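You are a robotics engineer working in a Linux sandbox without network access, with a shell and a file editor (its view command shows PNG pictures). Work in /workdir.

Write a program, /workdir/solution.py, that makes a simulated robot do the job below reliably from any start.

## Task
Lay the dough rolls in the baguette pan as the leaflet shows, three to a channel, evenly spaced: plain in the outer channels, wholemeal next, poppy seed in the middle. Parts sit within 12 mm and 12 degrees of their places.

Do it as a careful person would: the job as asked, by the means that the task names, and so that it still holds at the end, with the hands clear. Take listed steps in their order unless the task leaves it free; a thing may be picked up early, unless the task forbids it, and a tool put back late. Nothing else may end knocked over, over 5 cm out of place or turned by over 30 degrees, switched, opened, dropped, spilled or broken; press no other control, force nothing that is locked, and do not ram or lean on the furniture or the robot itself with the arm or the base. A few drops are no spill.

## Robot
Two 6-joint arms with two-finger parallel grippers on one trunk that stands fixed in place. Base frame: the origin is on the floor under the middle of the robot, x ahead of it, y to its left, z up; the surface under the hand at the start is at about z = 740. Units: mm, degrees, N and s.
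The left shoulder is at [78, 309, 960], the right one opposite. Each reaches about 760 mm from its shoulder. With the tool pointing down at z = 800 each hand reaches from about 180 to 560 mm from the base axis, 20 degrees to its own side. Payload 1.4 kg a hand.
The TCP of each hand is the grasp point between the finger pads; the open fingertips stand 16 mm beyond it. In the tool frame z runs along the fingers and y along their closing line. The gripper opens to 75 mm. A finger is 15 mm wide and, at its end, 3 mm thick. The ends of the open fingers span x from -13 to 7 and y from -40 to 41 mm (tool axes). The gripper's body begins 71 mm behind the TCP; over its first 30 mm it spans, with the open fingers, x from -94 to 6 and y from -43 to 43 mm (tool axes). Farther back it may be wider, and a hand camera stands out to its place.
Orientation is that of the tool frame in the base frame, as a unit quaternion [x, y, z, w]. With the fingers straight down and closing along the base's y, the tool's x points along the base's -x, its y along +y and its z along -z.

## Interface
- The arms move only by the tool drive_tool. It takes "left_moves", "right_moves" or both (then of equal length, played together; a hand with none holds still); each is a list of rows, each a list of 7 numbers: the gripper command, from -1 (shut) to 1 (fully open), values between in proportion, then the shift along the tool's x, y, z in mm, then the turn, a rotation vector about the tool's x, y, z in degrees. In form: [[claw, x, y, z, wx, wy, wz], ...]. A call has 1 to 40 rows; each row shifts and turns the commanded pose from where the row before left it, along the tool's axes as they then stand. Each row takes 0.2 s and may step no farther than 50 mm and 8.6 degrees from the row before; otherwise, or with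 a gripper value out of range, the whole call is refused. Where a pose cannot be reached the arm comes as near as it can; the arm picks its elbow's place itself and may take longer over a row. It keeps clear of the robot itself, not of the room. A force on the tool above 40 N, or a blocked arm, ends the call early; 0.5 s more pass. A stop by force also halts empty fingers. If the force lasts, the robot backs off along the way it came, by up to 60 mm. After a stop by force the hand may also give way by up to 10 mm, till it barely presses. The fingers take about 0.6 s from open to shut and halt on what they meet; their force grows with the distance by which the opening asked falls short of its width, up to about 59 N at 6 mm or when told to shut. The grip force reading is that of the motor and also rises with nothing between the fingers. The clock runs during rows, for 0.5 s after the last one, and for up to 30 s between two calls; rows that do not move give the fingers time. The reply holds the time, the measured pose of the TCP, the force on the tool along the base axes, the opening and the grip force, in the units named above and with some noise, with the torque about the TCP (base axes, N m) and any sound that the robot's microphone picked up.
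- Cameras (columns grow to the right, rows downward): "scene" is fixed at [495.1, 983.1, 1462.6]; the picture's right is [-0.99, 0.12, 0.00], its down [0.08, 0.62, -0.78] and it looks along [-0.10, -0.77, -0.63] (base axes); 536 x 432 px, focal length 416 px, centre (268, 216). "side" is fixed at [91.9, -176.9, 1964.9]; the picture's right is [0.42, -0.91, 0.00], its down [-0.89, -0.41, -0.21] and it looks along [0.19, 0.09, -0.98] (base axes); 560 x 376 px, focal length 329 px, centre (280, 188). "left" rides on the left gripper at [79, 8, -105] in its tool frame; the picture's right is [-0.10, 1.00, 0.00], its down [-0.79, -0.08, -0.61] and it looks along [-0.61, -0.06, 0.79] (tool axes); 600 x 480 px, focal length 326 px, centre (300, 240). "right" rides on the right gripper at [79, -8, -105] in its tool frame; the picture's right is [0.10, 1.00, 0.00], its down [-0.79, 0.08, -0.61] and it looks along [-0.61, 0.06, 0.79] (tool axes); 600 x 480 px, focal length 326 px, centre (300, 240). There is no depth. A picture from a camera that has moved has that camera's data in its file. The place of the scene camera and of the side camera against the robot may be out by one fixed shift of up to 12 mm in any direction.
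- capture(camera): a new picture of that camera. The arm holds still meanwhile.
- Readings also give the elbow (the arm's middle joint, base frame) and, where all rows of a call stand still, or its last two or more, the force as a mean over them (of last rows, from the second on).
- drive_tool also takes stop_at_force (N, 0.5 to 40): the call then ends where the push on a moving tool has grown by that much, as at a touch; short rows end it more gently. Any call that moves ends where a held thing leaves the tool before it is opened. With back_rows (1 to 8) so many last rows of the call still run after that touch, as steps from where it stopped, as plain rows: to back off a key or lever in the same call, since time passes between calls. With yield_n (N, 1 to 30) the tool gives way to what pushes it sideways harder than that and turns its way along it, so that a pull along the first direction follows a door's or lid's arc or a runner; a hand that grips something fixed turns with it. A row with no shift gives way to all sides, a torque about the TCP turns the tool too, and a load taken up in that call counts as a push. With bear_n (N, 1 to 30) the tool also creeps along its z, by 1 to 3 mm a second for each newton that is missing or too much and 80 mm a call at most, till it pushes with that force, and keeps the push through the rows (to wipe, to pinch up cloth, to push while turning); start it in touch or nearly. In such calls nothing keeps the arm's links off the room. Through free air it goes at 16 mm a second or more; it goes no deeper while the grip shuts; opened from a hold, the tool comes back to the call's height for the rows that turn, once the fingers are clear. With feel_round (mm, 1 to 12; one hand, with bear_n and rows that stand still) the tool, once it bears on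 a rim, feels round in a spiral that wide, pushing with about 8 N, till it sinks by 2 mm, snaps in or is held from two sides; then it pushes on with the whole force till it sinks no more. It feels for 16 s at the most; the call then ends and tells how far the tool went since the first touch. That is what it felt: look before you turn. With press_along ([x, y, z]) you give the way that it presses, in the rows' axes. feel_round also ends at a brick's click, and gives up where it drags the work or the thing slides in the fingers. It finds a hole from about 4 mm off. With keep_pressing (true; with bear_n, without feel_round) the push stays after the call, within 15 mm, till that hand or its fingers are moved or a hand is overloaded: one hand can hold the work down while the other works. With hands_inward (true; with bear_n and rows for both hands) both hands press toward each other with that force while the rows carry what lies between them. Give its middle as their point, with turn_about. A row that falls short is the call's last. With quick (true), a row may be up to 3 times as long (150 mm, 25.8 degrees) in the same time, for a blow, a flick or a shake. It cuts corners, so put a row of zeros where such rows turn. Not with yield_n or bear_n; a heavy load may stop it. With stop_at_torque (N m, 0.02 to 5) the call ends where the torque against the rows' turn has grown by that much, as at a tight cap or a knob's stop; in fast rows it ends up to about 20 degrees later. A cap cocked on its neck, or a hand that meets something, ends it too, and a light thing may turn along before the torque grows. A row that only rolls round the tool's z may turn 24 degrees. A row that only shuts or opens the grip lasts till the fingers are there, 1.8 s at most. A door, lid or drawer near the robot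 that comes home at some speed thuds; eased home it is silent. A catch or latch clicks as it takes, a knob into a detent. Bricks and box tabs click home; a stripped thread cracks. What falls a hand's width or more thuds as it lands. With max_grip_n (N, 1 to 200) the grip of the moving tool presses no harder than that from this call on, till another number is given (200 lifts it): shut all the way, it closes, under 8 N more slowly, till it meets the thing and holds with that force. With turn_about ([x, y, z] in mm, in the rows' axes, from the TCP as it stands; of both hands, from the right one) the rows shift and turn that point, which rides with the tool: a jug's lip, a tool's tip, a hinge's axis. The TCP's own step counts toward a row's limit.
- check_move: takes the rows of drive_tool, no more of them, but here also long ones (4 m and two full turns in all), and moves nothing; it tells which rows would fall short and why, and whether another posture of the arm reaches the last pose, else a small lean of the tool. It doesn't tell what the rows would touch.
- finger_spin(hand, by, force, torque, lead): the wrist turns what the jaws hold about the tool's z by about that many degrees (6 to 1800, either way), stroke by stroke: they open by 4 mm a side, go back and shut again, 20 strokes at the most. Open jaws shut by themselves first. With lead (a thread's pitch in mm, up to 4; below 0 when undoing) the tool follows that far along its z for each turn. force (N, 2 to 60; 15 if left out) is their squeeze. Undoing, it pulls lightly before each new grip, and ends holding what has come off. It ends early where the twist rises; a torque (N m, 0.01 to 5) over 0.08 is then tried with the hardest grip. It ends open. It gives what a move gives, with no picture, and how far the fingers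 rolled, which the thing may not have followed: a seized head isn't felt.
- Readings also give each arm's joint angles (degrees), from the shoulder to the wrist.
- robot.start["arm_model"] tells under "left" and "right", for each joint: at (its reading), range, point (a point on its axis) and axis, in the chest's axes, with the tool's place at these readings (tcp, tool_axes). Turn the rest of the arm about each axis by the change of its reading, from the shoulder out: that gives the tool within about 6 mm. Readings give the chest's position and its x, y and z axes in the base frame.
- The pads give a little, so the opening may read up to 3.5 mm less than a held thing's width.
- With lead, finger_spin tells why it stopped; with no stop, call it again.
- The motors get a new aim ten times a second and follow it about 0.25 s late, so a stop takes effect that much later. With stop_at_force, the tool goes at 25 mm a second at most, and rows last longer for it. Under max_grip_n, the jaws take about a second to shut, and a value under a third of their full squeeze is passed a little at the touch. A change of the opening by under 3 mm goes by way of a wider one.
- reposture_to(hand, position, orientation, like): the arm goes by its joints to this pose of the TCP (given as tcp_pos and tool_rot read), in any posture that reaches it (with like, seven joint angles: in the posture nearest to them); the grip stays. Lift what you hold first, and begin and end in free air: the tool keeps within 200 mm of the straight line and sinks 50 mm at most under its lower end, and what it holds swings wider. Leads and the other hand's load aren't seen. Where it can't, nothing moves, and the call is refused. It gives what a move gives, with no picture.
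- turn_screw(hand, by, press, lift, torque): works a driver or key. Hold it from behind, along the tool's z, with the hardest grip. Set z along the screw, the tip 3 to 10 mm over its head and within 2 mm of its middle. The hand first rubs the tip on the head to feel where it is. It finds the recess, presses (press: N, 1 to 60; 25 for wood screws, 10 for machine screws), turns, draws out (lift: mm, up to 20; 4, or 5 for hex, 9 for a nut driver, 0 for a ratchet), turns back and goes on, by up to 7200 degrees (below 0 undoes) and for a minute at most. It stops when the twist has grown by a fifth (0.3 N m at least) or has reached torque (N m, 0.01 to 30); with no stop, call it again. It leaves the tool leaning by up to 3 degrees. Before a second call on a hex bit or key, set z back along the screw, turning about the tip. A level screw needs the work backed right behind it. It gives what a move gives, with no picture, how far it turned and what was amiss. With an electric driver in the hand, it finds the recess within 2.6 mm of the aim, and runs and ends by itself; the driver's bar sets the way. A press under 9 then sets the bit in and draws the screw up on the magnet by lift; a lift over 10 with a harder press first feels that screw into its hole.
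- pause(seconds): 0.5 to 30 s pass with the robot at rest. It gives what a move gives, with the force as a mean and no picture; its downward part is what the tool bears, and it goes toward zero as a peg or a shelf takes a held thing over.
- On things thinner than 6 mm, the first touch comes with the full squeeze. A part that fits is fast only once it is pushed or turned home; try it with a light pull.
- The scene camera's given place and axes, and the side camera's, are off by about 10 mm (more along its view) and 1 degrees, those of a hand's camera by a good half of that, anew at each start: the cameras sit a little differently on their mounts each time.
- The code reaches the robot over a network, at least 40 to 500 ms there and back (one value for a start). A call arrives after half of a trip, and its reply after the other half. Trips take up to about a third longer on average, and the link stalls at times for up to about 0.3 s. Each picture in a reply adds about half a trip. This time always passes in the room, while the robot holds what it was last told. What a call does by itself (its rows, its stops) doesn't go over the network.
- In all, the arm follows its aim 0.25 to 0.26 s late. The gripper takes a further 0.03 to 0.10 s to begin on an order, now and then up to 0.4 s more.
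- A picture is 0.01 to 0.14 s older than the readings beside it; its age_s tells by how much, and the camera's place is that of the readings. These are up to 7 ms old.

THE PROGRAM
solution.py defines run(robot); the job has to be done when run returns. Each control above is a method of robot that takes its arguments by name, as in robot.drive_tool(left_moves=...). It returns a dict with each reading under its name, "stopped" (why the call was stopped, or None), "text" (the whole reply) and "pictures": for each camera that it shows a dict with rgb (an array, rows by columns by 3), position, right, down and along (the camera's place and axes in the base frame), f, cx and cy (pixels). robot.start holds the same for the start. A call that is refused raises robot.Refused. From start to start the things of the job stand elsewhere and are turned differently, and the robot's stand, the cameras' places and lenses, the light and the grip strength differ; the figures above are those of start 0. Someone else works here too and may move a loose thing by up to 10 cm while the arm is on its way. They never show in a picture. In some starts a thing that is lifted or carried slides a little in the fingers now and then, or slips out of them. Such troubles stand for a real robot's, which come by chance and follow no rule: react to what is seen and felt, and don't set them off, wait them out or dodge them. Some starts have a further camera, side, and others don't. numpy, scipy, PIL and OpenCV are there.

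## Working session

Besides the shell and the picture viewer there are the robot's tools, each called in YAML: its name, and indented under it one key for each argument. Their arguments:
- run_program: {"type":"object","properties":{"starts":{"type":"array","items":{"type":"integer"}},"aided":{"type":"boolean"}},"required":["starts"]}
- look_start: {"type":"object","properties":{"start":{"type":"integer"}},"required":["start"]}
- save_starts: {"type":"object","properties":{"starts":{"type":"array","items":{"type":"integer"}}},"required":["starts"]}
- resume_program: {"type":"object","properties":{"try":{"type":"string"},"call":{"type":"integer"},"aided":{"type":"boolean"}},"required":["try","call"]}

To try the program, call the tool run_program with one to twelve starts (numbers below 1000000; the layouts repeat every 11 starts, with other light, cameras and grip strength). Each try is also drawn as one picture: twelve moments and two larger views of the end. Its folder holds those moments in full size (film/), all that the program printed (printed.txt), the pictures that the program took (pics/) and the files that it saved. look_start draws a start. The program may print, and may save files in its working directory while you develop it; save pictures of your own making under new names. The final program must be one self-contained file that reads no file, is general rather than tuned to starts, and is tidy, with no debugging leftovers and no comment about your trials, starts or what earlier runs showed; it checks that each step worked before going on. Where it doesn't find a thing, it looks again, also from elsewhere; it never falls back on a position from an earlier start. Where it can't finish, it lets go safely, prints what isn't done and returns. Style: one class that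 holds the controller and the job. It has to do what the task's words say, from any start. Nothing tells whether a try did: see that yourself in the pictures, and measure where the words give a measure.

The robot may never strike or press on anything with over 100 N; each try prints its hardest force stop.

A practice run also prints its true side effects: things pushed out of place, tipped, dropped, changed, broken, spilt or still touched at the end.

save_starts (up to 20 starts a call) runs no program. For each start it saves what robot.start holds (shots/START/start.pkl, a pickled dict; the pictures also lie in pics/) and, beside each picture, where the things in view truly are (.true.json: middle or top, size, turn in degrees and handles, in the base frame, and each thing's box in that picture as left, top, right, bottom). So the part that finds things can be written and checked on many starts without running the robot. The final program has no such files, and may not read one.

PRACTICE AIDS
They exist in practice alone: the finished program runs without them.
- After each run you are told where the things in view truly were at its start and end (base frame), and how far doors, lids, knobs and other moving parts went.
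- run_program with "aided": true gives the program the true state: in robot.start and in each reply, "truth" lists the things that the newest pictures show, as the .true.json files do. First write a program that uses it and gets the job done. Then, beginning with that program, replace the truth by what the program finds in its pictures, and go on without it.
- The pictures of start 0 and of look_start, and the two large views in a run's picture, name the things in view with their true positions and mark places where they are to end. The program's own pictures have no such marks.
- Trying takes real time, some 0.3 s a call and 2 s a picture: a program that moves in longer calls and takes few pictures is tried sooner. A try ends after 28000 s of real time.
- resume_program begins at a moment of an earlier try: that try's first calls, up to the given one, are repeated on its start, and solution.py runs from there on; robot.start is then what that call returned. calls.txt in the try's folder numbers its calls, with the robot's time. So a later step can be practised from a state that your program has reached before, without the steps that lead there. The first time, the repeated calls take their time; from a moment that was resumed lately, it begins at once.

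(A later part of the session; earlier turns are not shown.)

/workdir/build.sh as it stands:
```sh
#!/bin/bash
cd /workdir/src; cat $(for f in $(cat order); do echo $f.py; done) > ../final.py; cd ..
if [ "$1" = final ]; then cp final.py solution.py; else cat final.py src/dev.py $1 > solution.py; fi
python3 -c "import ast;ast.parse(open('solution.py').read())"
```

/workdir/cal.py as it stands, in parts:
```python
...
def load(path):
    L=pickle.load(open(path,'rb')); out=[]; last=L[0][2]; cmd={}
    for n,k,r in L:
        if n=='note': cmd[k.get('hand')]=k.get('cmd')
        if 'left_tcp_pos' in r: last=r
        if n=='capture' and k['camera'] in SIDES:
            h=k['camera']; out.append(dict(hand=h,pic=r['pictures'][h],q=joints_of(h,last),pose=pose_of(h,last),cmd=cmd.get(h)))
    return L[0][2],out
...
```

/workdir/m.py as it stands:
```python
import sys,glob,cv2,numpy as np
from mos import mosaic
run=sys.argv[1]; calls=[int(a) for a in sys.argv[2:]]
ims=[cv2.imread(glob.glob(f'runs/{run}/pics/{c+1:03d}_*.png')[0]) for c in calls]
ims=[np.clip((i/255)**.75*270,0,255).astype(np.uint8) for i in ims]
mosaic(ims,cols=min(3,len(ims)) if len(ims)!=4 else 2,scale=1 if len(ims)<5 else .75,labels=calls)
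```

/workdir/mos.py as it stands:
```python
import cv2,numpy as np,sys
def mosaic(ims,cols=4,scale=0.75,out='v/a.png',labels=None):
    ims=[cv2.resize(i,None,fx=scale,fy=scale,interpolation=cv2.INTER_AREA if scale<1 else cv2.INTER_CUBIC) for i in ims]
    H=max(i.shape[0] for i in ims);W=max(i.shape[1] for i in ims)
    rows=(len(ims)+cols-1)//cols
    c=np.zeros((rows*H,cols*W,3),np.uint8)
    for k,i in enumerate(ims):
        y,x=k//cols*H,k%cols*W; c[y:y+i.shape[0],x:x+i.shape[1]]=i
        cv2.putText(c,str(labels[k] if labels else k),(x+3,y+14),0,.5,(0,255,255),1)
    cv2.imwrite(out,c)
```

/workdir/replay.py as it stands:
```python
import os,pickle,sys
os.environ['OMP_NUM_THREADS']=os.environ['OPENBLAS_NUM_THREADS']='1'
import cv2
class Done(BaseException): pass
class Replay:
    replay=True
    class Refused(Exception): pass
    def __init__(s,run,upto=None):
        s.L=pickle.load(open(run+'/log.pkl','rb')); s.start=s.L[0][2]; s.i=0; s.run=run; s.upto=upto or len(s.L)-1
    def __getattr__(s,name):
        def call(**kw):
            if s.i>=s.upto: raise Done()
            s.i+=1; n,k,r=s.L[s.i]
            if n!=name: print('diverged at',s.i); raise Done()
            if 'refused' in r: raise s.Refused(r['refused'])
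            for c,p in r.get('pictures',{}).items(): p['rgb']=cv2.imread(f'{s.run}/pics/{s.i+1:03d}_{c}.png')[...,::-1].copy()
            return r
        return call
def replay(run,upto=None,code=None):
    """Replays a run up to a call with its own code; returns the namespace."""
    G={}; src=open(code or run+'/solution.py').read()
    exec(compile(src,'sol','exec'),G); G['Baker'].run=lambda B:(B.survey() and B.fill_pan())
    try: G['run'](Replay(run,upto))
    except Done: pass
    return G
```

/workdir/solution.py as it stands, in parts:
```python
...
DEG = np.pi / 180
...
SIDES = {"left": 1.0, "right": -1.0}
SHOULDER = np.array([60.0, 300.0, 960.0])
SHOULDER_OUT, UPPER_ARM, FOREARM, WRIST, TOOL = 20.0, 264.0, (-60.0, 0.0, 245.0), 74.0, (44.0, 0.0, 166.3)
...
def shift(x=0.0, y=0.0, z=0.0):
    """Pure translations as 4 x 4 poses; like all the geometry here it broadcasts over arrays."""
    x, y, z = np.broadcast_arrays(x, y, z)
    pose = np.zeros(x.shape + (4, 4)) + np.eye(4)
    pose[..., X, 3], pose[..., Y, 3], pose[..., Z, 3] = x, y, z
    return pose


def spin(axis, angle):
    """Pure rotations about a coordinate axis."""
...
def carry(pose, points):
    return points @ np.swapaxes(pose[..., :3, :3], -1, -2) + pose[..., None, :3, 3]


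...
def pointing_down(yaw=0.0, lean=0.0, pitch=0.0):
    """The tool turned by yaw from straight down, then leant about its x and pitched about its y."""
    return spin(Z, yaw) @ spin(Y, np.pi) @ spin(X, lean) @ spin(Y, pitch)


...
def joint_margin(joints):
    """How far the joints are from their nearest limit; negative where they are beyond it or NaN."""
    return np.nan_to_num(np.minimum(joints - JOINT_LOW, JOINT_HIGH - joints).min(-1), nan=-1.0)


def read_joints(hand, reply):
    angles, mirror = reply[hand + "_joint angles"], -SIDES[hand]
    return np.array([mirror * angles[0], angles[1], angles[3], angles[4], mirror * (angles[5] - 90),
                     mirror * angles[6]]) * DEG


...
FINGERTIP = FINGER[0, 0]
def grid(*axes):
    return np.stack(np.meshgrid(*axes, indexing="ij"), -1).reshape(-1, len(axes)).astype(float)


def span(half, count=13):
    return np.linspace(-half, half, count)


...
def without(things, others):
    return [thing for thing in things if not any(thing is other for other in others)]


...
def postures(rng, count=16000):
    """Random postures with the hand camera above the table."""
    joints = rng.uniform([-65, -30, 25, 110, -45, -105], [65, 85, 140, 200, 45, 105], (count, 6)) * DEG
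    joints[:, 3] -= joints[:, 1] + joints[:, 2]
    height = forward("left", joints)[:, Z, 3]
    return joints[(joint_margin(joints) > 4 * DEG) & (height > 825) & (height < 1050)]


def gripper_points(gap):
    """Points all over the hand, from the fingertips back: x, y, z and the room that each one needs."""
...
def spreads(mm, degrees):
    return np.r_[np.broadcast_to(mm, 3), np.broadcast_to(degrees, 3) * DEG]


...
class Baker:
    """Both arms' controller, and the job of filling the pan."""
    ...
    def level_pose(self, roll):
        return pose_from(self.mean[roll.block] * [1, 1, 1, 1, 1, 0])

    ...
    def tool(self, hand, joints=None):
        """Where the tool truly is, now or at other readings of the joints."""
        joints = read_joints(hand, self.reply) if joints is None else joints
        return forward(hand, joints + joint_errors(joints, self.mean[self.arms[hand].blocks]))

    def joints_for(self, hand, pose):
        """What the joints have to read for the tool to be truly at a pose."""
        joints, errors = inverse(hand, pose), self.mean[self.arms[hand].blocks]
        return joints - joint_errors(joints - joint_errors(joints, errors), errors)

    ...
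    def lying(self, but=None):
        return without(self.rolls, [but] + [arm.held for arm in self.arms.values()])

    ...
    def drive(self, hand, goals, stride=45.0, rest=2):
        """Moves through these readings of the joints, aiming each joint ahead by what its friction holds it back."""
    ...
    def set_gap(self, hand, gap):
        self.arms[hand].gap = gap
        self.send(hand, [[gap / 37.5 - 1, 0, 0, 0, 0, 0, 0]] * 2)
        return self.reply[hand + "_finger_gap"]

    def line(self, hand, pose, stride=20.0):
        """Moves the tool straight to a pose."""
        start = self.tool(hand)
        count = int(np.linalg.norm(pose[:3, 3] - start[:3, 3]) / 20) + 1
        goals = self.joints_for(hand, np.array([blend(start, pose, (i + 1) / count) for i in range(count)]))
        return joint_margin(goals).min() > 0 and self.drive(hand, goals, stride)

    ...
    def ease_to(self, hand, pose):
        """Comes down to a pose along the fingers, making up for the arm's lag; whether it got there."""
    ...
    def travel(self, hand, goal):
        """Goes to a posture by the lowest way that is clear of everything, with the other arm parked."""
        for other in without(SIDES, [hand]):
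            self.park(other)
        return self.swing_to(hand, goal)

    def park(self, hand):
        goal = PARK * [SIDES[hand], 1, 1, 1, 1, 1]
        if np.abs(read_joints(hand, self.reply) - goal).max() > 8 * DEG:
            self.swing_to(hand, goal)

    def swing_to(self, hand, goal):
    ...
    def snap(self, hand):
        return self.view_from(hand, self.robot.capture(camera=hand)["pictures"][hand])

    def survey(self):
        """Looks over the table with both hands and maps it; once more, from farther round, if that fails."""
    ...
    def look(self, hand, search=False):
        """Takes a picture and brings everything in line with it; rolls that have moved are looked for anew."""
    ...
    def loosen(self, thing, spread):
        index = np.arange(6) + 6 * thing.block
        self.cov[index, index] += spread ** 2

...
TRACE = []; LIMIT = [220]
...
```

View /workdir/v/a.png

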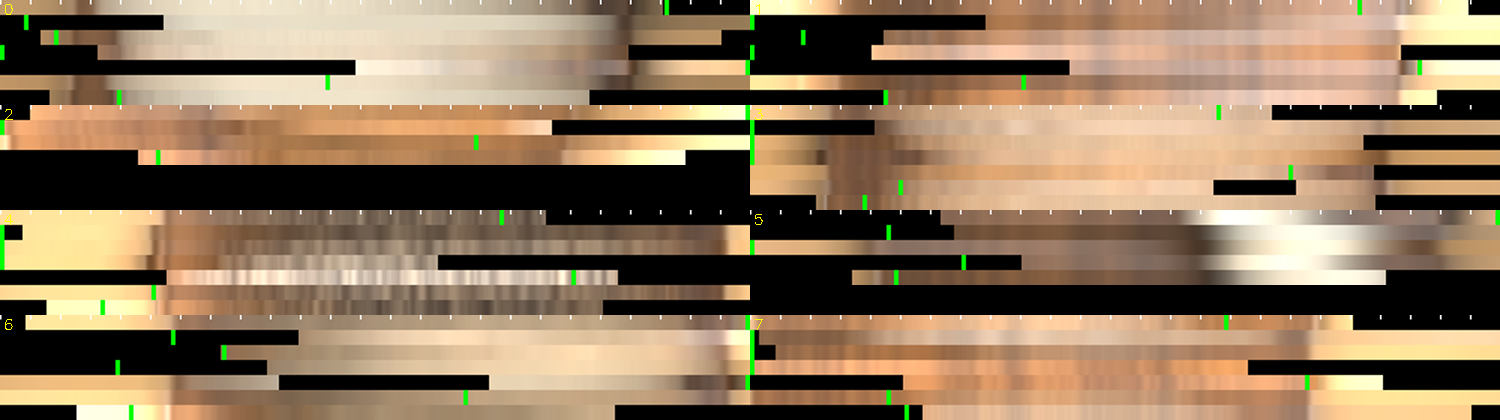

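```bash
cd /workdir; cat > /tmp/a.py <<'E'
import pickle,glob,json,numpy as np
def split(t):
    H=t['foot_top_z'][1]-t['foot_top_z'][0]; T=np.radians(t['tilt'])
    ps=np.radians(np.arange(0,min(t['tilt'],40)+.01,.1)); r=np.arccos(np.clip(np.cos(T)/np.cos(ps),-1,1))
    h=160*np.sin(ps)+np.cos(ps)*(34*np.abs(np.sin(r))+30*np.abs(np.cos(r))); i=np.abs(h-H).argmin()
    return round(np.degrees(ps[i]),1),round(np.degrees(r[i]))
L=pickle.load(open('runs/016_start4/log.pkl','rb')); last={}
for i,(n,k,r) in enumerate(L):
    for t in r.get('truth',[]):
        key=(tuple(t['centre']),t['tilt'])
        if 'roll' in t['name'] and key not in last and t['centre'][2]<790 and i>0 and abs(t['centre'][1]-45)<300: print(i,n[:3],t['name'][:2],t['centre'],t['yaw'],t['tilt'],t['foot_top_z'],split(t))
        last[key]=1
E
python3 /tmp/a.py; ls runs/016_start4/pics | grep png | sed -n 40,62p | tr '\n' ' '
```

```text
54 dri po [378.0, 236.0, 774.0] -90.0 1 [758.0, 789.0] (np.float64(0.1), 1)
55 dri po [379.0, 236.0, 765.0] -90.0 1 [750.0, 781.0] (np.float64(0.1), 1)
56 dri po [380.0, 236.0, 764.0] -90.0 1 [749.0, 780.0] (np.float64(0.1), 1)
58 dri po [379.0, 236.0, 761.0] -92.0 6 [742.0, 780.0] (np.float64(1.7), 6)
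81 dri wh [302.0, 237.0, 772.0] -90.0 0 [756.0, 787.0] (np.float64(0.0), 0)
82 dri wh [302.0, 237.0, 763.0] -90.0 0 [748.0, 778.0] (np.float64(0.0), 0)
85 dri wh [301.0, 237.0, 761.0] -92.0 5 [742.0, 780.0] (np.float64(1.9), 5)
106 dri pl [221.0, 238.0, 770.0] -90.0 6 [753.0, 787.0] (np.float64(0.2), 6)
107 dri pl [224.0, 238.0, 762.0] -90.0 6 [745.0, 778.0] (np.float64(0.0), 6)
108 dri pl [223.0, 238.0, 762.0] -90.0 6 [745.0, 779.0] (np.float64(0.2), 6)
110 dri pl [223.0, 238.0, 761.0] -91.0 7 [741.0, 781.0] (np.float64(2.3), 7)
147 dri wh [455.0, 239.0, 778.0] -90.0 2 [762.0, 794.0] (np.float64(0.3), 2)
148 dri wh [456.0, 237.0, 770.0] -90.0 2 [754.0, 786.0] (np.float64(0.3), 2)
149 dri wh [458.0, 237.0, 769.0] -90.0 3 [753.0, 785.0] (np.float64(0.1), 3)
150 dri wh [457.0, 237.0, 769.0] -90.0 3 [753.0, 785.0] (np.float64(0.1), 3)
151 dri wh [457.0, 237.0, 761.0] -92.0 5 [742.0, 780.0] (np.float64(1.9), 5)
172 dri pl [529.0, 238.0, 773.0] -90.0 29 [751.0, 796.0] (np.float64(0.8), 29)
173 dri pl [534.0, 238.0, 769.0] -90.0 30 [746.0, 791.0] (np.float64(0.7), 30)
174 dri po [379.0, 235.0, 761.0] -91.0 6 [741.0, 780.0] (np.float64(2.1), 6)
174 dri pl [537.0, 237.0, 761.0] -90.0 21 [739.0, 783.0] (np.float64(1.4), 21)
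194 dri wh [303.0, 47.0, 774.0] 90.0 2 [757.0, 791.0] (np.float64(1.1), 2)
195 dri wh [303.0, 48.0, 765.0] 90.0 2 [747.0, 782.0] (np.float64(1.5), 1)
196 dri wh [302.0, 48.0, 764.0] 90.0 2 [747.0, 782.0] (np.float64(1.5), 1)
197 dri wh [304.0, 49.0, 761.0] 88.0 4 [742.0, 780.0] (np.float64(2.2), 3)
219 dri pl [225.0, -155.0, 771.0] 90.0 11 [752.0, 790.0] (np.float64(0.7), 11)
220 dri pl [226.0, -152.0, 767.0] 90.0 11 [749.0, 786.0] (np.float64(0.4), 11)
221 dri pl [225.0, -152.0, 767.0] 90.0 11 [748.0, 786.0] (np.float64(0.7), 11)
223 dri pl [225.0, -152.0, 761.0] 90.0 11 [740.0, 781.0] (np.float64(1.8), 11)
129_left.png 137_left.png 139_left.png 141_left.png 144_left.png 146_left.png 155_left.png 157_left.png 159_left.png 162_left.png 164_left.png 172_left.png 175_left.png 183_left.png 185_left.png 187_left.png 189_left.png 191_left.png 199_left.png 202_left.png 208_left.png 210_left.png 212_left.png 
```

```bash
cd /workdir; cat > tr.py <<'E'
import pickle,sys,numpy as np
def split(t):
    H=t['foot_top_z'][1]-t['foot_top_z'][0]; T=np.radians(t['tilt'])
    ps=np.radians(np.arange(0,min(t['tilt'],60)+.01,.1)); r=np.arccos(np.clip(np.cos(T)/np.cos(ps),-1,1))
    h=160*np.sin(ps)+np.cos(ps)*(34*np.abs(np.sin(r))+30*np.abs(np.cos(r))); i=np.abs(h-H).argmin()
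    return f'p{np.degrees(ps[i]):.1f} r{np.degrees(r[i]):.0f}'
if __name__=='__main__':
  L=pickle.load(open(f'runs/{sys.argv[1]}/log.pkl','rb'))
  for rng in sys.argv[2:]:
    a,b=map(int,rng.split('-'))
    for i in range(a,b+1):
        n,k,r=L[i]
        if n!='drive_tool' or 'time' not in r: continue
        h='left' if 'left_moves' in k else 'right'; p=np.array(r[h+'_tcp_pos'])
        t=min((t for t in r['truth'] if 'roll' in t['name']),key=lambda t:np.linalg.norm(t['centre']-p))
        print(i,r['time'],h[0],len(k[h+'_moves']),p,'gap',r[h+'_finger_gap'],r[h+'_gripper_force'],'F',r.get(h+'_mean force',r[h+'_force']),'|',t['name'][:2],t['centre'],t['yaw'],'T',t['tilt'],split(t))
E
python3 tr.py 016_start4 210-223 98-110 124-127
python3 - <<'E'
s=open('replay.py').read()
s=s.replace("s.i=0; s.run=run;","s.i=0; s.files=files(run);").replace("cv2.imread(f'{s.run}/pics/{s.i+1:03d}_{c}.png')","cv2.imread(s.files[s.i])")
s=s.replace("class Done","""def files(run):
    import glob
    L=pickle.load(open(run+'/log.pkl','rb')); F=sorted((f for f in glob.glob(run+'/pics/*.png') if '/000_' not in f),key=lambda f:int(f.split('/')[-1].split('_')[0]))
    return dict(zip([i for i,l in enumerate(L) if l[0]=='capture'],F))
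class Done""")
open('replay.py','w').write(s)
s=open('m.py').read()
s=s.replace("ims=[cv2.imread(glob.glob(f'runs/{run}/pics/{c+1:03d}_*.png')[0]) for c in calls]","from replay import files\nF=files('runs/'+run); ims=[cv2.imread(F[c]) for c in calls]")
open('m.py','w').write(s)
E
python3 m.py 016_start4 128 132 157 159 161 168
```

```text
210 354.9 r 4 [ 272.  -390.6  774.6] gap 55.9 0.1 F [0.75, 0.69, 1.91] | pl [271.0, -380.0, 767.0] -90.0 T 1 p0.0 r1
211 356.1 r 3 [ 267.8 -388.2  773.8] gap 55.9 0.1 F [1.83, -0.57, -1.12] | pl [271.0, -380.0, 767.0] -90.0 T 1 p0.0 r1
212 357.2 r 3 [ 268.5 -388.6  773.9] gap 55.9 0.2 F [2.14, -1.19, -2.07] | pl [271.0, -380.0, 767.0] -90.0 T 1 p0.0 r1
213 359.8 r 2 [ 268.4 -388.6  773.9] gap 32.6 14.8 F [2.34, -1.41, -1.12] | pl [271.0, -380.0, 767.0] -91.0 T 3 p0.1 r3
214 361.8 r 7 [ 272.3 -391.1  848.5] gap 32.6 14.3 F [-0.05, 0.19, -2.39] | pl [274.0, -383.0, 842.0] -91.0 T 3 p0.5 r3
216 367.7 r 25 [ 214.9 -150.2  842.5] gap 31.9 11.5 F [2.21, 1.98, -1.07] | pl [223.0, -162.0, 838.0] 89.0 T 8 p2.4 r8
217 369.3 r 5 [ 212.8 -148.8  807.9] gap 31.9 11.0 F [0.58, -0.45, 0.46] | pl [222.0, -161.0, 803.0] 90.0 T 8 p2.8 r7
219 371.3 r 6 [ 215.8 -143.1  774.9] gap 31.9 11.9 F [-1.45, -2.63, -0.41] | pl [225.0, -155.0, 771.0] 90.0 T 11 p0.7 r11
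220 372.5 r 3 [ 216.  -140.3  771.2] gap 31.9 11.6 F [-0.52, -2.07, 2.09] | pl [226.0, -152.0, 767.0] 90.0 T 11 p0.4 r11
221 373.6 r 3 [ 215.5 -140.3  770.7] gap 31.9 11.4 F [-1.25, -2.0, 3.76] | pl [225.0, -152.0, 767.0] 90.0 T 11 p0.7 r11
222 374.8 r 3 [ 215.8 -140.1  770.8] gap 31.9 11.6 F [-1.48, -2.38, 2.96] | pl [225.0, -152.0, 767.0] 90.0 T 11 p0.7 r11
223 376.0 r 2 [ 214.4 -140.5  773.2] gap 39.4 0.0 F [-1.21, -1.13, 8.26] | pl [225.0, -152.0, 761.0] 90.0 T 11 p1.8 r11
98 178.6 l 4 [192.3 505.7 774.4] gap 55.0 0.1 F [-1.42, -2.31, 0.7] | pl [201.0, 506.0, 767.0] -77.0 T 1 p0.0 r1
99 180.0 l 4 [192.7 506.2 776.2] gap 55.0 0.0 F [0.1, 0.38, -2.33] | pl [201.0, 506.0, 767.0] -77.0 T 1 p0.0 r1
100 182.3 l 2 [192.8 506.6 776.6] gap 33.3 11.2 F [0.02, 0.48, -1.6] | pl [202.0, 507.0, 767.0] -77.0 T 0 p0.0 r0
101 184.1 l 6 [192.7 502.3 849.7] gap 32.7 14.0 F [-0.11, -0.16, -2.8] | pl [200.0, 504.0, 839.0] -77.0 T 3 p0.5 r3
103 187.7 l 14 [215.8 234.2 847. ] gap 32.4 12.2 F [2.51, 0.69, -0.4] | pl [221.0, 240.0, 837.0] -91.0 T 6 p0.0 r6
104 189.3 l 5 [218.1 234.9 811.5] gap 32.4 12.5 F [0.14, 0.01, 0.89] | pl [224.0, 240.0, 802.0] -91.0 T 6 p0.2 r6
106 191.8 l 6 [214.9 233.1 778.8] gap 32.4 12.6 F [-0.1, 0.65, 0.99] | pl [221.0, 238.0, 770.0] -90.0 T 6 p0.2 r6
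107 193.2 l 4 [217.1 232.4 770.6] gap 32.4 12.4 F [0.21, 0.86, 2.12] | pl [224.0, 238.0, 762.0] -90.0 T 6 p0.0 r6
108 194.5 l 4 [217.1 232.6 770.9] gap 32.4 12.5 F [-1.43, 0.7, -2.16] | pl [223.0, 238.0, 762.0] -90.0 T 6 p0.2 r6
109 195.7 l 3 [216.2 232.3 771.4] gap 32.4 12.0 F [-0.83, 1.27, -2.92] | pl [223.0, 238.0, 762.0] -90.0 T 6 p0.2 r6
110 197.0 l 2 [218.1 229.9 775.3] gap 41.3 0.1 F [-0.82, 1.23, 0.39] | pl [223.0, 238.0, 761.0] -91.0 T 7 p2.3 r7
124 217.7 l 4 [393.  478.8 773.5] gap 54.3 0.1 F [-3.57, -2.34, 0.93] | pl [401.0, 482.0, 767.0] -88.0 T 1 p0.0 r1
125 220.1 l 2 [393.3 479.1 773.6] gap 33.0 11.3 F [-2.3, -1.56, 0.52] | pl [399.0, 482.0, 767.0] -88.0 T 3 p0.1 r3
126 222.7 l 7 [393.5 478.1 848.3] gap 13.7 0.2 F [-0.21, -0.44, -1.67] | pl [402.0, 485.0, 768.0] -90.0 T 31 p3.9 r31
127 224.1 l 2 [393.5 478.  848.2] gap 74.9 0.0 F [0.07, 0.0, -0.22] | pl [402.0, 485.0, 768.0] -90.0 T 31 p3.9 r31
```

View /workdir/v/a.png

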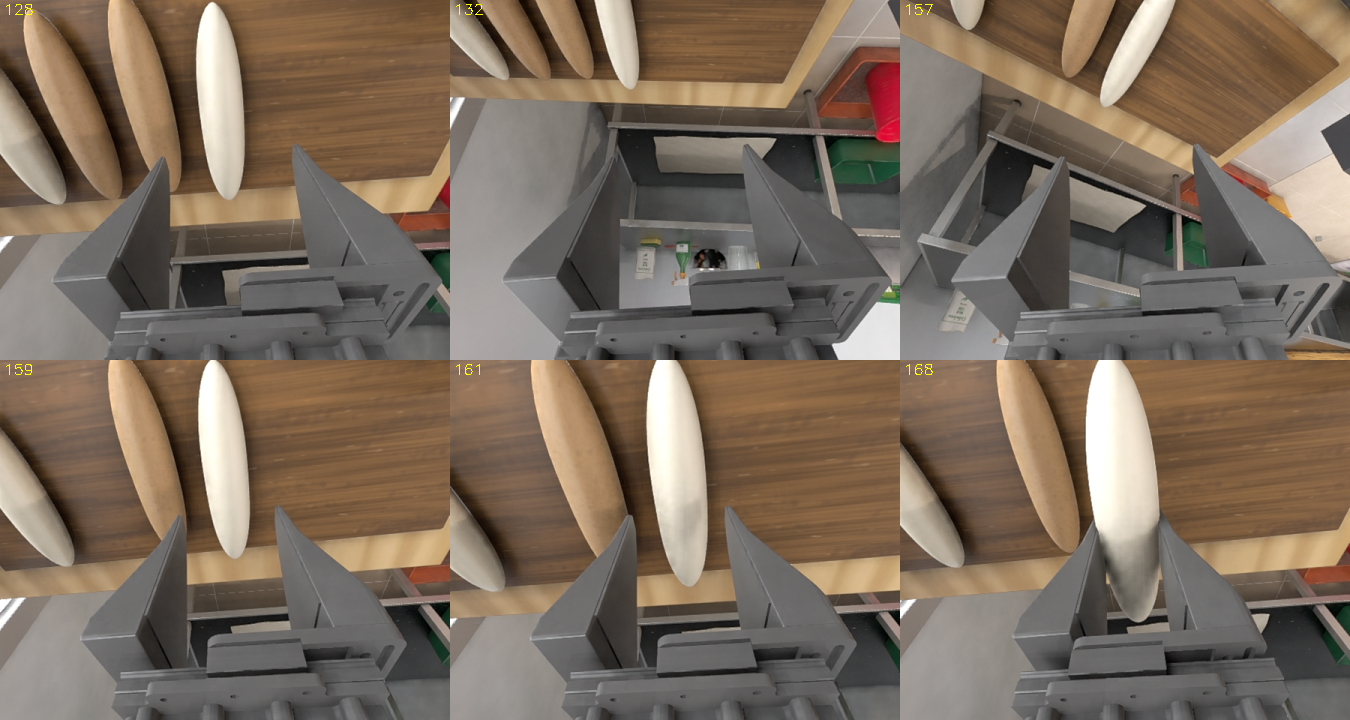

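```bash
cd /workdir; cat > exp9.py <<'E'

def limb_points(hand, joints):
    q = np.moveaxis(joints, -1, 0)
    elbow = shift(*SHOULDER * [1, SIDES[hand], 1]) @ spin(Z, q[0]) @ shift(SHOULDER_OUT) @ spin(Y, q[1]) @ shift(z=UPPER_ARM) @ spin(Y, q[2])
    return carry(elbow, np.linspace([0, 0, 0], FOREARM, 5))
def meeting(B, hand, direction, R=215):
    other = without(SIDES, [hand])[0]; rng = B.rng
    q = postures(rng, 200000); T = B.tool(hand, q); c = T[:, :3, 3]
    k = (c[:, X] > 280) & (c[:, X] < 500) & (c[:, Y] * SIDES[hand] > -30) & (c[:, Y] * SIDES[hand] < 260) & (c[:, Z] > 880)
    q, T = q[k], T[k]; q = q.repeat(6, 0); T = T.repeat(6, 0)
    d = T[:, :3, :3] @ direction; c = T[:, :3, 3] + 9 * T[:, :3, Z]
    eye = shift(*(c + R * d).T) @ spin(Z, np.arctan2(-d[:, Y], -d[:, X])) @ spin(Y, np.arccos(-d[:, Z])) @ spin(Z, rng.uniform(-np.pi, np.pi, len(d))) @ spin(X, -20 * DEG)
    To = eye @ np.linalg.inv(B.arms[other].mount); qo = B.joints_for(other, To)
    hit = c - d * ((c[:, Z] - 750) / np.maximum(d[:, Z], .05))[:, None]
    k = (joint_margin(qo) > 5 * DEG) & (d[:, Z] > .4) & (hit[:, Y] * SIDES[hand] > 400) & (hit[:, Y] * SIDES[hand] < 540) & (hit[:, X] > 220) & (hit[:, X] < 600)
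    q, T, qo, To = q[k][:600], T[k][:600], qo[k][:600], To[k][:600]
    if not len(q): return None
    P = np.r_[gripper_points(34)[::3, :3], grid(span(80, 5), [0], [9])]
    a = np.concatenate([carry(T, P), limb_points(hand, q)], 1); b = np.concatenate([carry(To, gripper_points(75)[::3, :3]), limb_points(other, qo)], 1)
    clear = np.linalg.norm(a[:, :, None] - b[:, None], axis=-1).min((1, 2))
    clear = np.minimum(clear, np.minimum(a[..., Z].min(1), b[..., Z].min(1)) - 790)
    merit = np.minimum(clear, 60) - 10 * np.abs(q - read_joints(hand, B.reply)).max(1) - 10 * np.abs(qo - read_joints(other, B.reply)).max(1)
    i = merit.argmax()
    return q[i], qo[i], clear[i], len(q)
def exp(B):
    global GRIP_FORCE, DEPTH
    B.survey()
    rolls = sorted([r for r in B.rolls if 260 < B.mean[r.block, X] < 600 and B.mean[r.block, Y] > 0], key=lambda r: B.mean[r.block, X])
    def grab(roll):
        plan = SimpleNamespace(hand='left', roll=roll, gap=55, offset=0)
        flip = 0 if np.sin(B.mean[roll.block, 3]) > 0 else np.pi
        plan.grip = pointing_down(flip) @ shift(z=DEPTH - FINGERTIP)
        arm = B.arms['left']; arm.gap = 55
        B.travel('left', B.joints_for('left', B.level_pose(roll) @ plan.grip @ shift(z=-40))); B.look('left')
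        pose = B.level_pose(roll) @ plan.grip; B.ease_to('left', pose); B.set_gap('left', 0.)
        return pose
    def tilt():
        t = min((t for t in B.reply['truth'] if 'roll' in t['name']), key=lambda t: np.linalg.norm(t['centre'] - B.tool('left')[:3, 3]))
        return f"{B.reply['left_finger_gap']}/{B.reply['left_gripper_force']:.0f}/T{t['tilt']}"
    def drop(pose, roll):
        B.line('left', pose @ shift(z=-2), 10); B.set_gap('left', 50); B.line('left', pose @ shift(z=-50)); B.loosen(roll, spreads([3, 3, 0], [2, 0, 0]))
    for force, depth in ((15, 7), (5, 7), (2.5, 7), (5, 10.5), (5, 4)):
        GRIP_FORCE, DEPTH = force, depth
        for roll in rolls[:5]:
            if without([roll], B.rolls): continue
            pose = grab(roll); out = [tilt()]
            B.line('left', pose @ shift(z=-60)); out.append(tilt())
            q = read_joints('left', B.reply); B.drive('left', [q + np.array([-20, -5, 0, 0, 0, 40]) * DEG, q], 35, 15); out.append(tilt())
            drop(pose, roll); out.append(tilt())
            TRACE.append(f'RES F{force} d{depth} {roll.kind[:2]} ' + ' '.join(out))
    GRIP_FORCE, DEPTH = 6, 7
    roll = [r for r in B.lying() if r.kind == 'plain' and 260 < B.mean[r.block, X] < 600 and B.mean[r.block, Y] > 0][0]
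    pose = grab(roll); B.line('left', pose @ shift(z=-120)); B.arms['right'].gap = 75
    for d in ([1, 0, 0], [1, 0, .2], [0, 1, 0], [0, -1, 0], [0, 1, .5], [0, -1, .5], [0, 1, -.5], [0, -1, -.5]):
        m = meeting(B, 'left', np.array(d) / np.linalg.norm(d))
        TRACE.append(f'RES meet {d} {m and m[2:]}')
        if m and m[2] > 35:
            B.park('right'); B.swing_to('left', m[0]); B.swing_to('right', m[1]); B.snap('right'); TRACE.append(f'RES pic {len(B.robot.log)-1} {tilt()}')
Baker.run = exp
E
./build.sh exp9.py; cat > /tmp/a.py <<'E'
from replay import *
import numpy as np
G={}; exec(open('solution.py').read(),G)
B=G['Baker'](Replay('runs/016_start4'))
for d in ([1, 0, 0], [1, 0, .2], [0, 1, 0], [0, -1, 0], [0, 1, .5], [0, -1, .5], [0, 1, -.5], [0, -1, -.5]):
    m=G['meeting'](B,'left',np.array(d)/np.linalg.norm(d)); print(d,m and (np.degrees(m[0]),np.degrees(m[1]),m[2:]))
E
python3 /tmp/a.py
```

```text
[1, 0, 0] (array([  2.7,  -0.6, 112.6,  64.7,  43.1, -63.7]), array([ 43.9,  15.8,  77.6,  44.9, -23.8,  54.2]), (np.float64(48.03620852611856), 189))
[1, 0, 0.2] (array([  -8.5,   22.4,  120.4,   -6.5,   34.3, -101. ]), array([ 16.6,  55.2,  60.6,  32.7, -64.3,  50.5]), (np.float64(57.26222284593303), 79))
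[0, 1, 0] None
[0, -1, 0] (array([-3.6, 22.3, 86.2, 43.1, 37.7, -4.3]), array([ 24.6,  56.7,  36.7,  51.9, -52.2,  67.7]), (np.float64(61.37541613776428), 297))
[0, 1, 0.5] None
[0, -1, 0.5] (array([-23.6, -17.7, 134. ,   1.5,  40.8, -36.6]), array([ 36.3,  12.6,  63.7,  73.3, -29.8,  -7.5]), (np.float64(64.96913329895028), 26))
[0, 1, -0.5] (array([-33.8, -24.7, 133.7,  43.9, -25.5, 101. ]), array([ 58.9,  45.3,  27.5,  74.5, -20.7, -95.4]), (np.float64(14.214635132064535), 1))
[0, -1, -0.5] (array([ -4.7,   0.1, 110.7,  30. ,   7.2, -24.7]), array([ 31.3,  58.3,  38.7,  47.1, -52.8,  94.2]), (np.float64(64.95901729945156), 410))
```

run_program:
  starts: [0]
  aided: true

```text
start 0: the program ran to its end; ended at 723 s after 295 calls; force stops 0; side effects: chilled plain is still touched; picture: runs/017_start0/film.png
truly, at the start (base frame, mm): five channel baguette pan middle [380.0, -5.0, 757.0], turned -90.0 degrees; plain dough roll middle [238.0, 413.0, 767.0], turned -86.0 degrees; poppy seed dough roll middle [296.0, 414.0, 767.0], turned -88.0 degrees; wholemeal dough roll middle [354.0, 422.0, 767.0], turned -86.0 degrees; plain dough roll middle [413.0, 427.0, 767.0], turned -86.0 degrees; wholemeal dough roll middle [727.0, 319.0, 756.0], turned 67.0 degrees; wholemeal dough roll middle [494.0, 397.0, 767.0], turned 72.0 degrees; plain dough roll middle [588.0, 433.0, 767.0], turned -88.0 degrees; poppy seed dough roll middle [664.0, 514.0, 767.0], turned -65.0 degrees; wholemeal dough roll middle [220.0, -440.0, 767.0], turned 84.0 degrees; plain dough roll middle [284.0, -427.0, 767.0], turned -92.0 degrees; plain dough roll middle [343.0, -427.0, 767.0], turned -95.0 degrees; poppy seed dough roll middle [401.0, -435.0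, 767.0], turned -96.0 degrees; wholemeal dough roll middle [460.0, -433.0, 767.0], turned -94.0 degrees; plain dough roll middle [518.0, -442.0, 767.0], turned -92.0 degrees; wholemeal dough roll middle [654.0, -407.0, 767.0], turned -51.0 degrees
truly, at the end (base frame, mm): five channel baguette pan middle [380.0, -5.0, 757.0], turned -90.0 degrees; plain dough roll middle [238.0, 413.0, 767.0], turned -86.0 degrees; poppy seed dough roll middle [287.0, 398.0, 767.0], turned -91.0 degrees; wholemeal dough roll middle [343.0, 401.0, 767.0], turned -90.0 degrees; plain dough roll middle [414.0, 239.0, 991.0], turned -141.0 degrees; wholemeal dough roll middle [727.0, 319.0, 756.0], turned 67.0 degrees; wholemeal dough roll middle [454.0, 401.0, 767.0], turned 69.0 degrees; plain dough roll middle [588.0, 433.0, 767.0], turned -88.0 degrees; poppy seed dough roll middle [664.0, 514.0, 767.0], turned -65.0 degrees; wholemeal dough roll middle [220.0, -440.0, 767.0], turned 84.0 degrees; plain dough roll middle [284.0, -427.0, 767.0], turned -92.0 degrees; plain dough roll middle [343.0, -427.0, 767.0], turned -95.0 degrees; poppy seed dough roll middle [401.0, -435.0, 767.0], turned -96.0 degrees; wholemeal dough roll middle [460.0, -433.0, 767.0], turned -94.0 degrees; plain dough roll middle [518.0, -442.0, 767.0], turned -92.0 degrees; wholemeal dough roll middle [654.0, -407.0, 767.0], turned -51.0 degrees
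```

```bash
cd /workdir; grep -E "RES|STOP|Error|REF" runs/017_start0/trace.txt | cut -c1-200
```

```text
RES F15 d7 po 32.8/12/T3 32.8/11/T2 32.8/12/T2 49.8/0/T1
RES F15 d7 wh 32.9/10/T3 32.6/10/T3 32.6/10/T2 49.8/0/T3
RES F15 d7 pl 33.1/12/T2 33.1/12/T1 33.1/12/T1 50.0/0/T3
RES F15 d7 wh 32.9/11/T3 32.9/11/T3 32.9/11/T4 49.9/0/T1
RES F15 d7 pl 0.0/12/T1 0.0/12/T1 0.0/12/T1 50.0/0/T1
RES F5 d7 po 33.6/3/T0 33.6/4/T1 33.6/4/T1 49.5/0/T1
RES F5 d7 wh 33.1/7/T3 33.1/7/T3 33.1/7/T3 49.9/0/T3
RES F5 d7 pl 33.0/7/T3 33.0/7/T3 33.0/6/T3 50.1/0/T3
RES F5 d7 wh 33.6/6/T0 33.6/7/T0 33.6/7/T1 50.3/0/T1
RES F5 d7 pl 0.0/27/T1 0.0/27/T1 0.0/26/T1 49.9/0/T1
RES F2.5 d7 po 33.7/4/T1 33.7/4/T1 33.7/4/T1 49.7/0/T3
RES F2.5 d7 wh 33.1/7/T3 33.1/7/T2 32.6/3/T6 50.4/0/T1
RES F2.5 d7 pl 32.9/7/T3 32.9/7/T3 32.9/7/T2 50.2/0/T3
RES F2.5 d7 wh 33.3/3/T1 33.3/3/T1 33.1/2/T2 50.5/0/T3
RES F2.5 d7 pl 0.2/26/T3 0.2/26/T3 0.2/27/T3 50.0/0/T3
RES F5 d10.5 po 32.9/6/T3 32.9/7/T2 32.8/7/T2 49.7/0/T3
RES F5 d10.5 wh 32.7/7/T3 32.7/7/T2 32.7/7/T2 49.7/0/T3
RES F5 d10.5 pl 32.6/9/T3 32.6/9/T2 32.3/7/T5 50.4/0/T1
RES F5 d10.5 wh 32.7/8/T3 32.7/7/T4 32.7/7/T5 49.6/0/T1
RES F5 d10.5 pl 0.2/45/T1 0.2/45/T1 0.2/46/T1 50.0/0/T1
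RES F5 d4 po 32.8/10/T3 32.8/10/T3 32.8/9/T3 50.1/0/T1
RES F5 d4 wh 32.9/7/T3 32.9/6/T3 32.9/6/T3 49.9/0/T3
RES F5 d4 pl 33.7/5/T1 33.7/5/T2 33.7/5/T1 49.6/0/T1
   STOP call 258 stopped in row 8 (left hand): the held thing left the tool; the commanded pose is now the measured one 
RES F5 d4 wh 33.5/5/T1 16.9/0/T1 0.0/17/T1 49.9/0/T1
RES F5 d4 pl 0.0/45/T1 0.0/45/T1 0.0/45/T1 50.2/0/T1
RES meet [1, 0, 0] (np.float64(48.055046023759765), 190)
RES pic 275 32.9/9/T30
RES meet [1, 0, 0.2] (np.float64(56.28492937935297), 113)
RES pic 279 32.9/9/T45
RES meet [0, 1, 0] None
RES meet [0, -1, 0] (np.float64(73.1258969427305), 292)
RES pic 283 32.9/9/T43
RES meet [0, 1, 0.5] None
RES meet [0, -1, 0.5] (np.float64(76.33456144066034), 54)
RES pic 287 32.9/9/T68
RES meet [0, 1, -0.5] (np.float64(67.19853160477815), 7)
RES pic 291 32.9/8/T24
RES meet [0, -1, -0.5] (np.float64(64.10543923622684), 359)
RES pic 295 32.6/6/T62
```

```bash
cd /workdir; python3 m.py 017_start0 275 279 283 287 291 295
```

```text
(no output)
```

View /workdir/v/a.png

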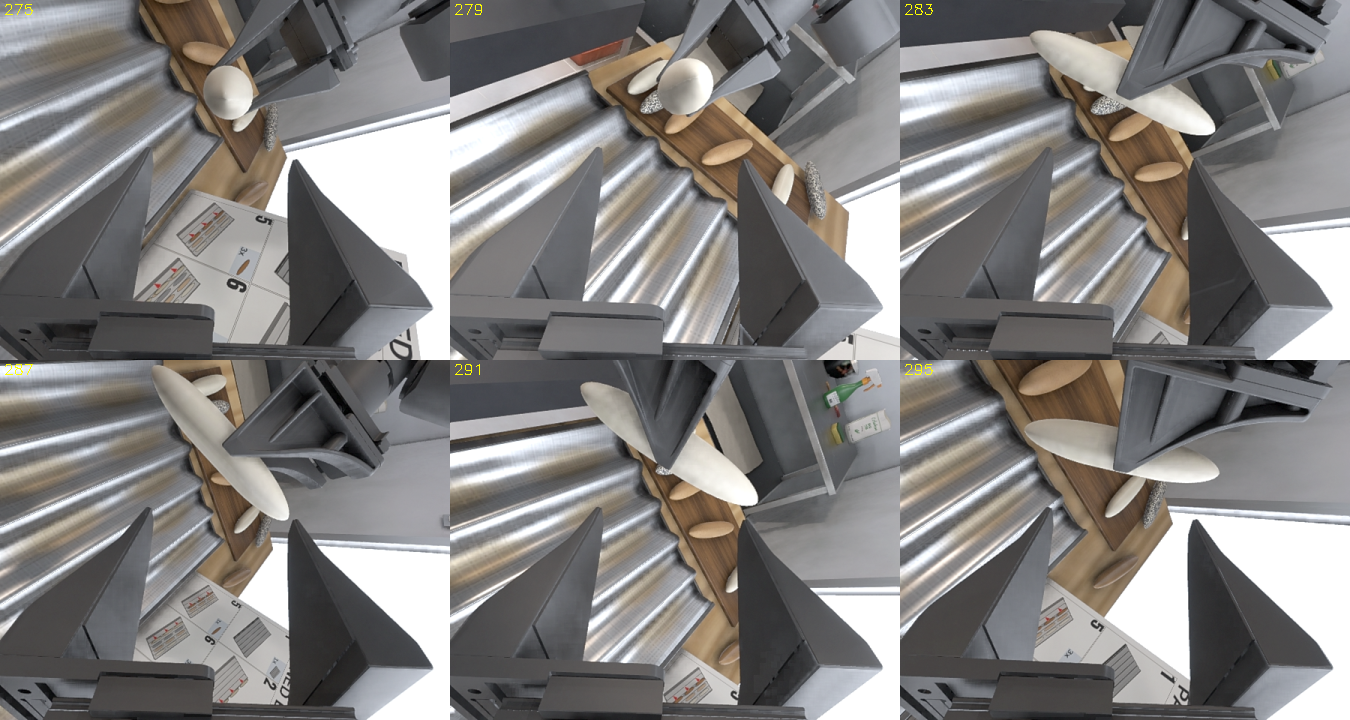

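```bash
cd /workdir; cat > /tmp/a.py <<'E'
from replay import *
import numpy as np
from mos import mosaic
F=files('runs/017_start0'); ims=[]
def crop(c,x,y,w,h,K): return cv2.resize(cv2.imread(F[c])[max(y-h,0):y+h,x-w:x+w],None,fx=K,fy=K,interpolation=cv2.INTER_CUBIC)
a=np.hstack([crop(275,305,122,50,50,6),crop(279,314,116,50,50,6)])
b=np.hstack([crop(283,298,110,150,100,2),crop(287,296,110,150,100,2)])
cv2.imwrite('v/a.png',np.vstack([a,b]))
E
PYTHONPATH=. python3 /tmp/a.py
```

```text
Traceback (most recent call last):
  File "/tmp/a.py", line 1, in <module>
    from replay import *
  File "/workdir/replay.py", line 3, in <module>
    import cv2
ModuleNotFoundError: No module named 'cv2'
```

View /workdir/v/a.png

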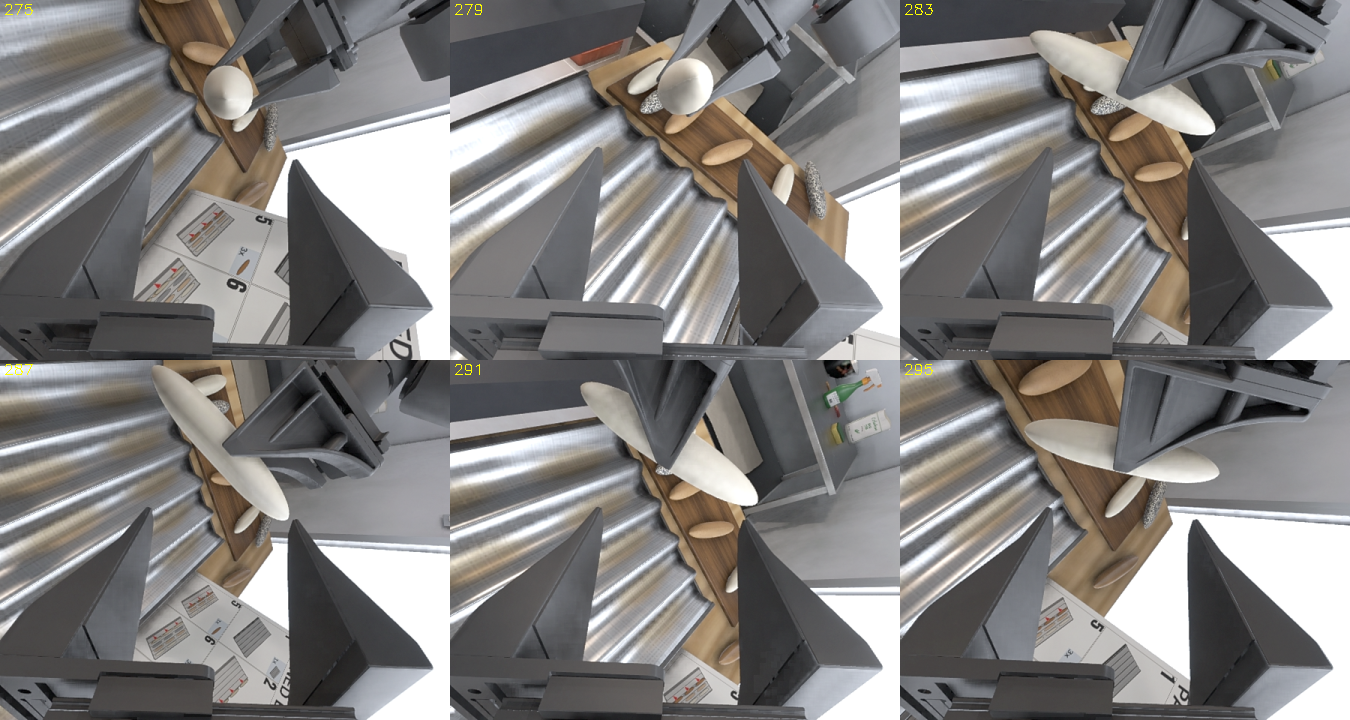

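```bash
cd /workdir; python3 /tmp/a.py && echo ok
```

```text
ok
```

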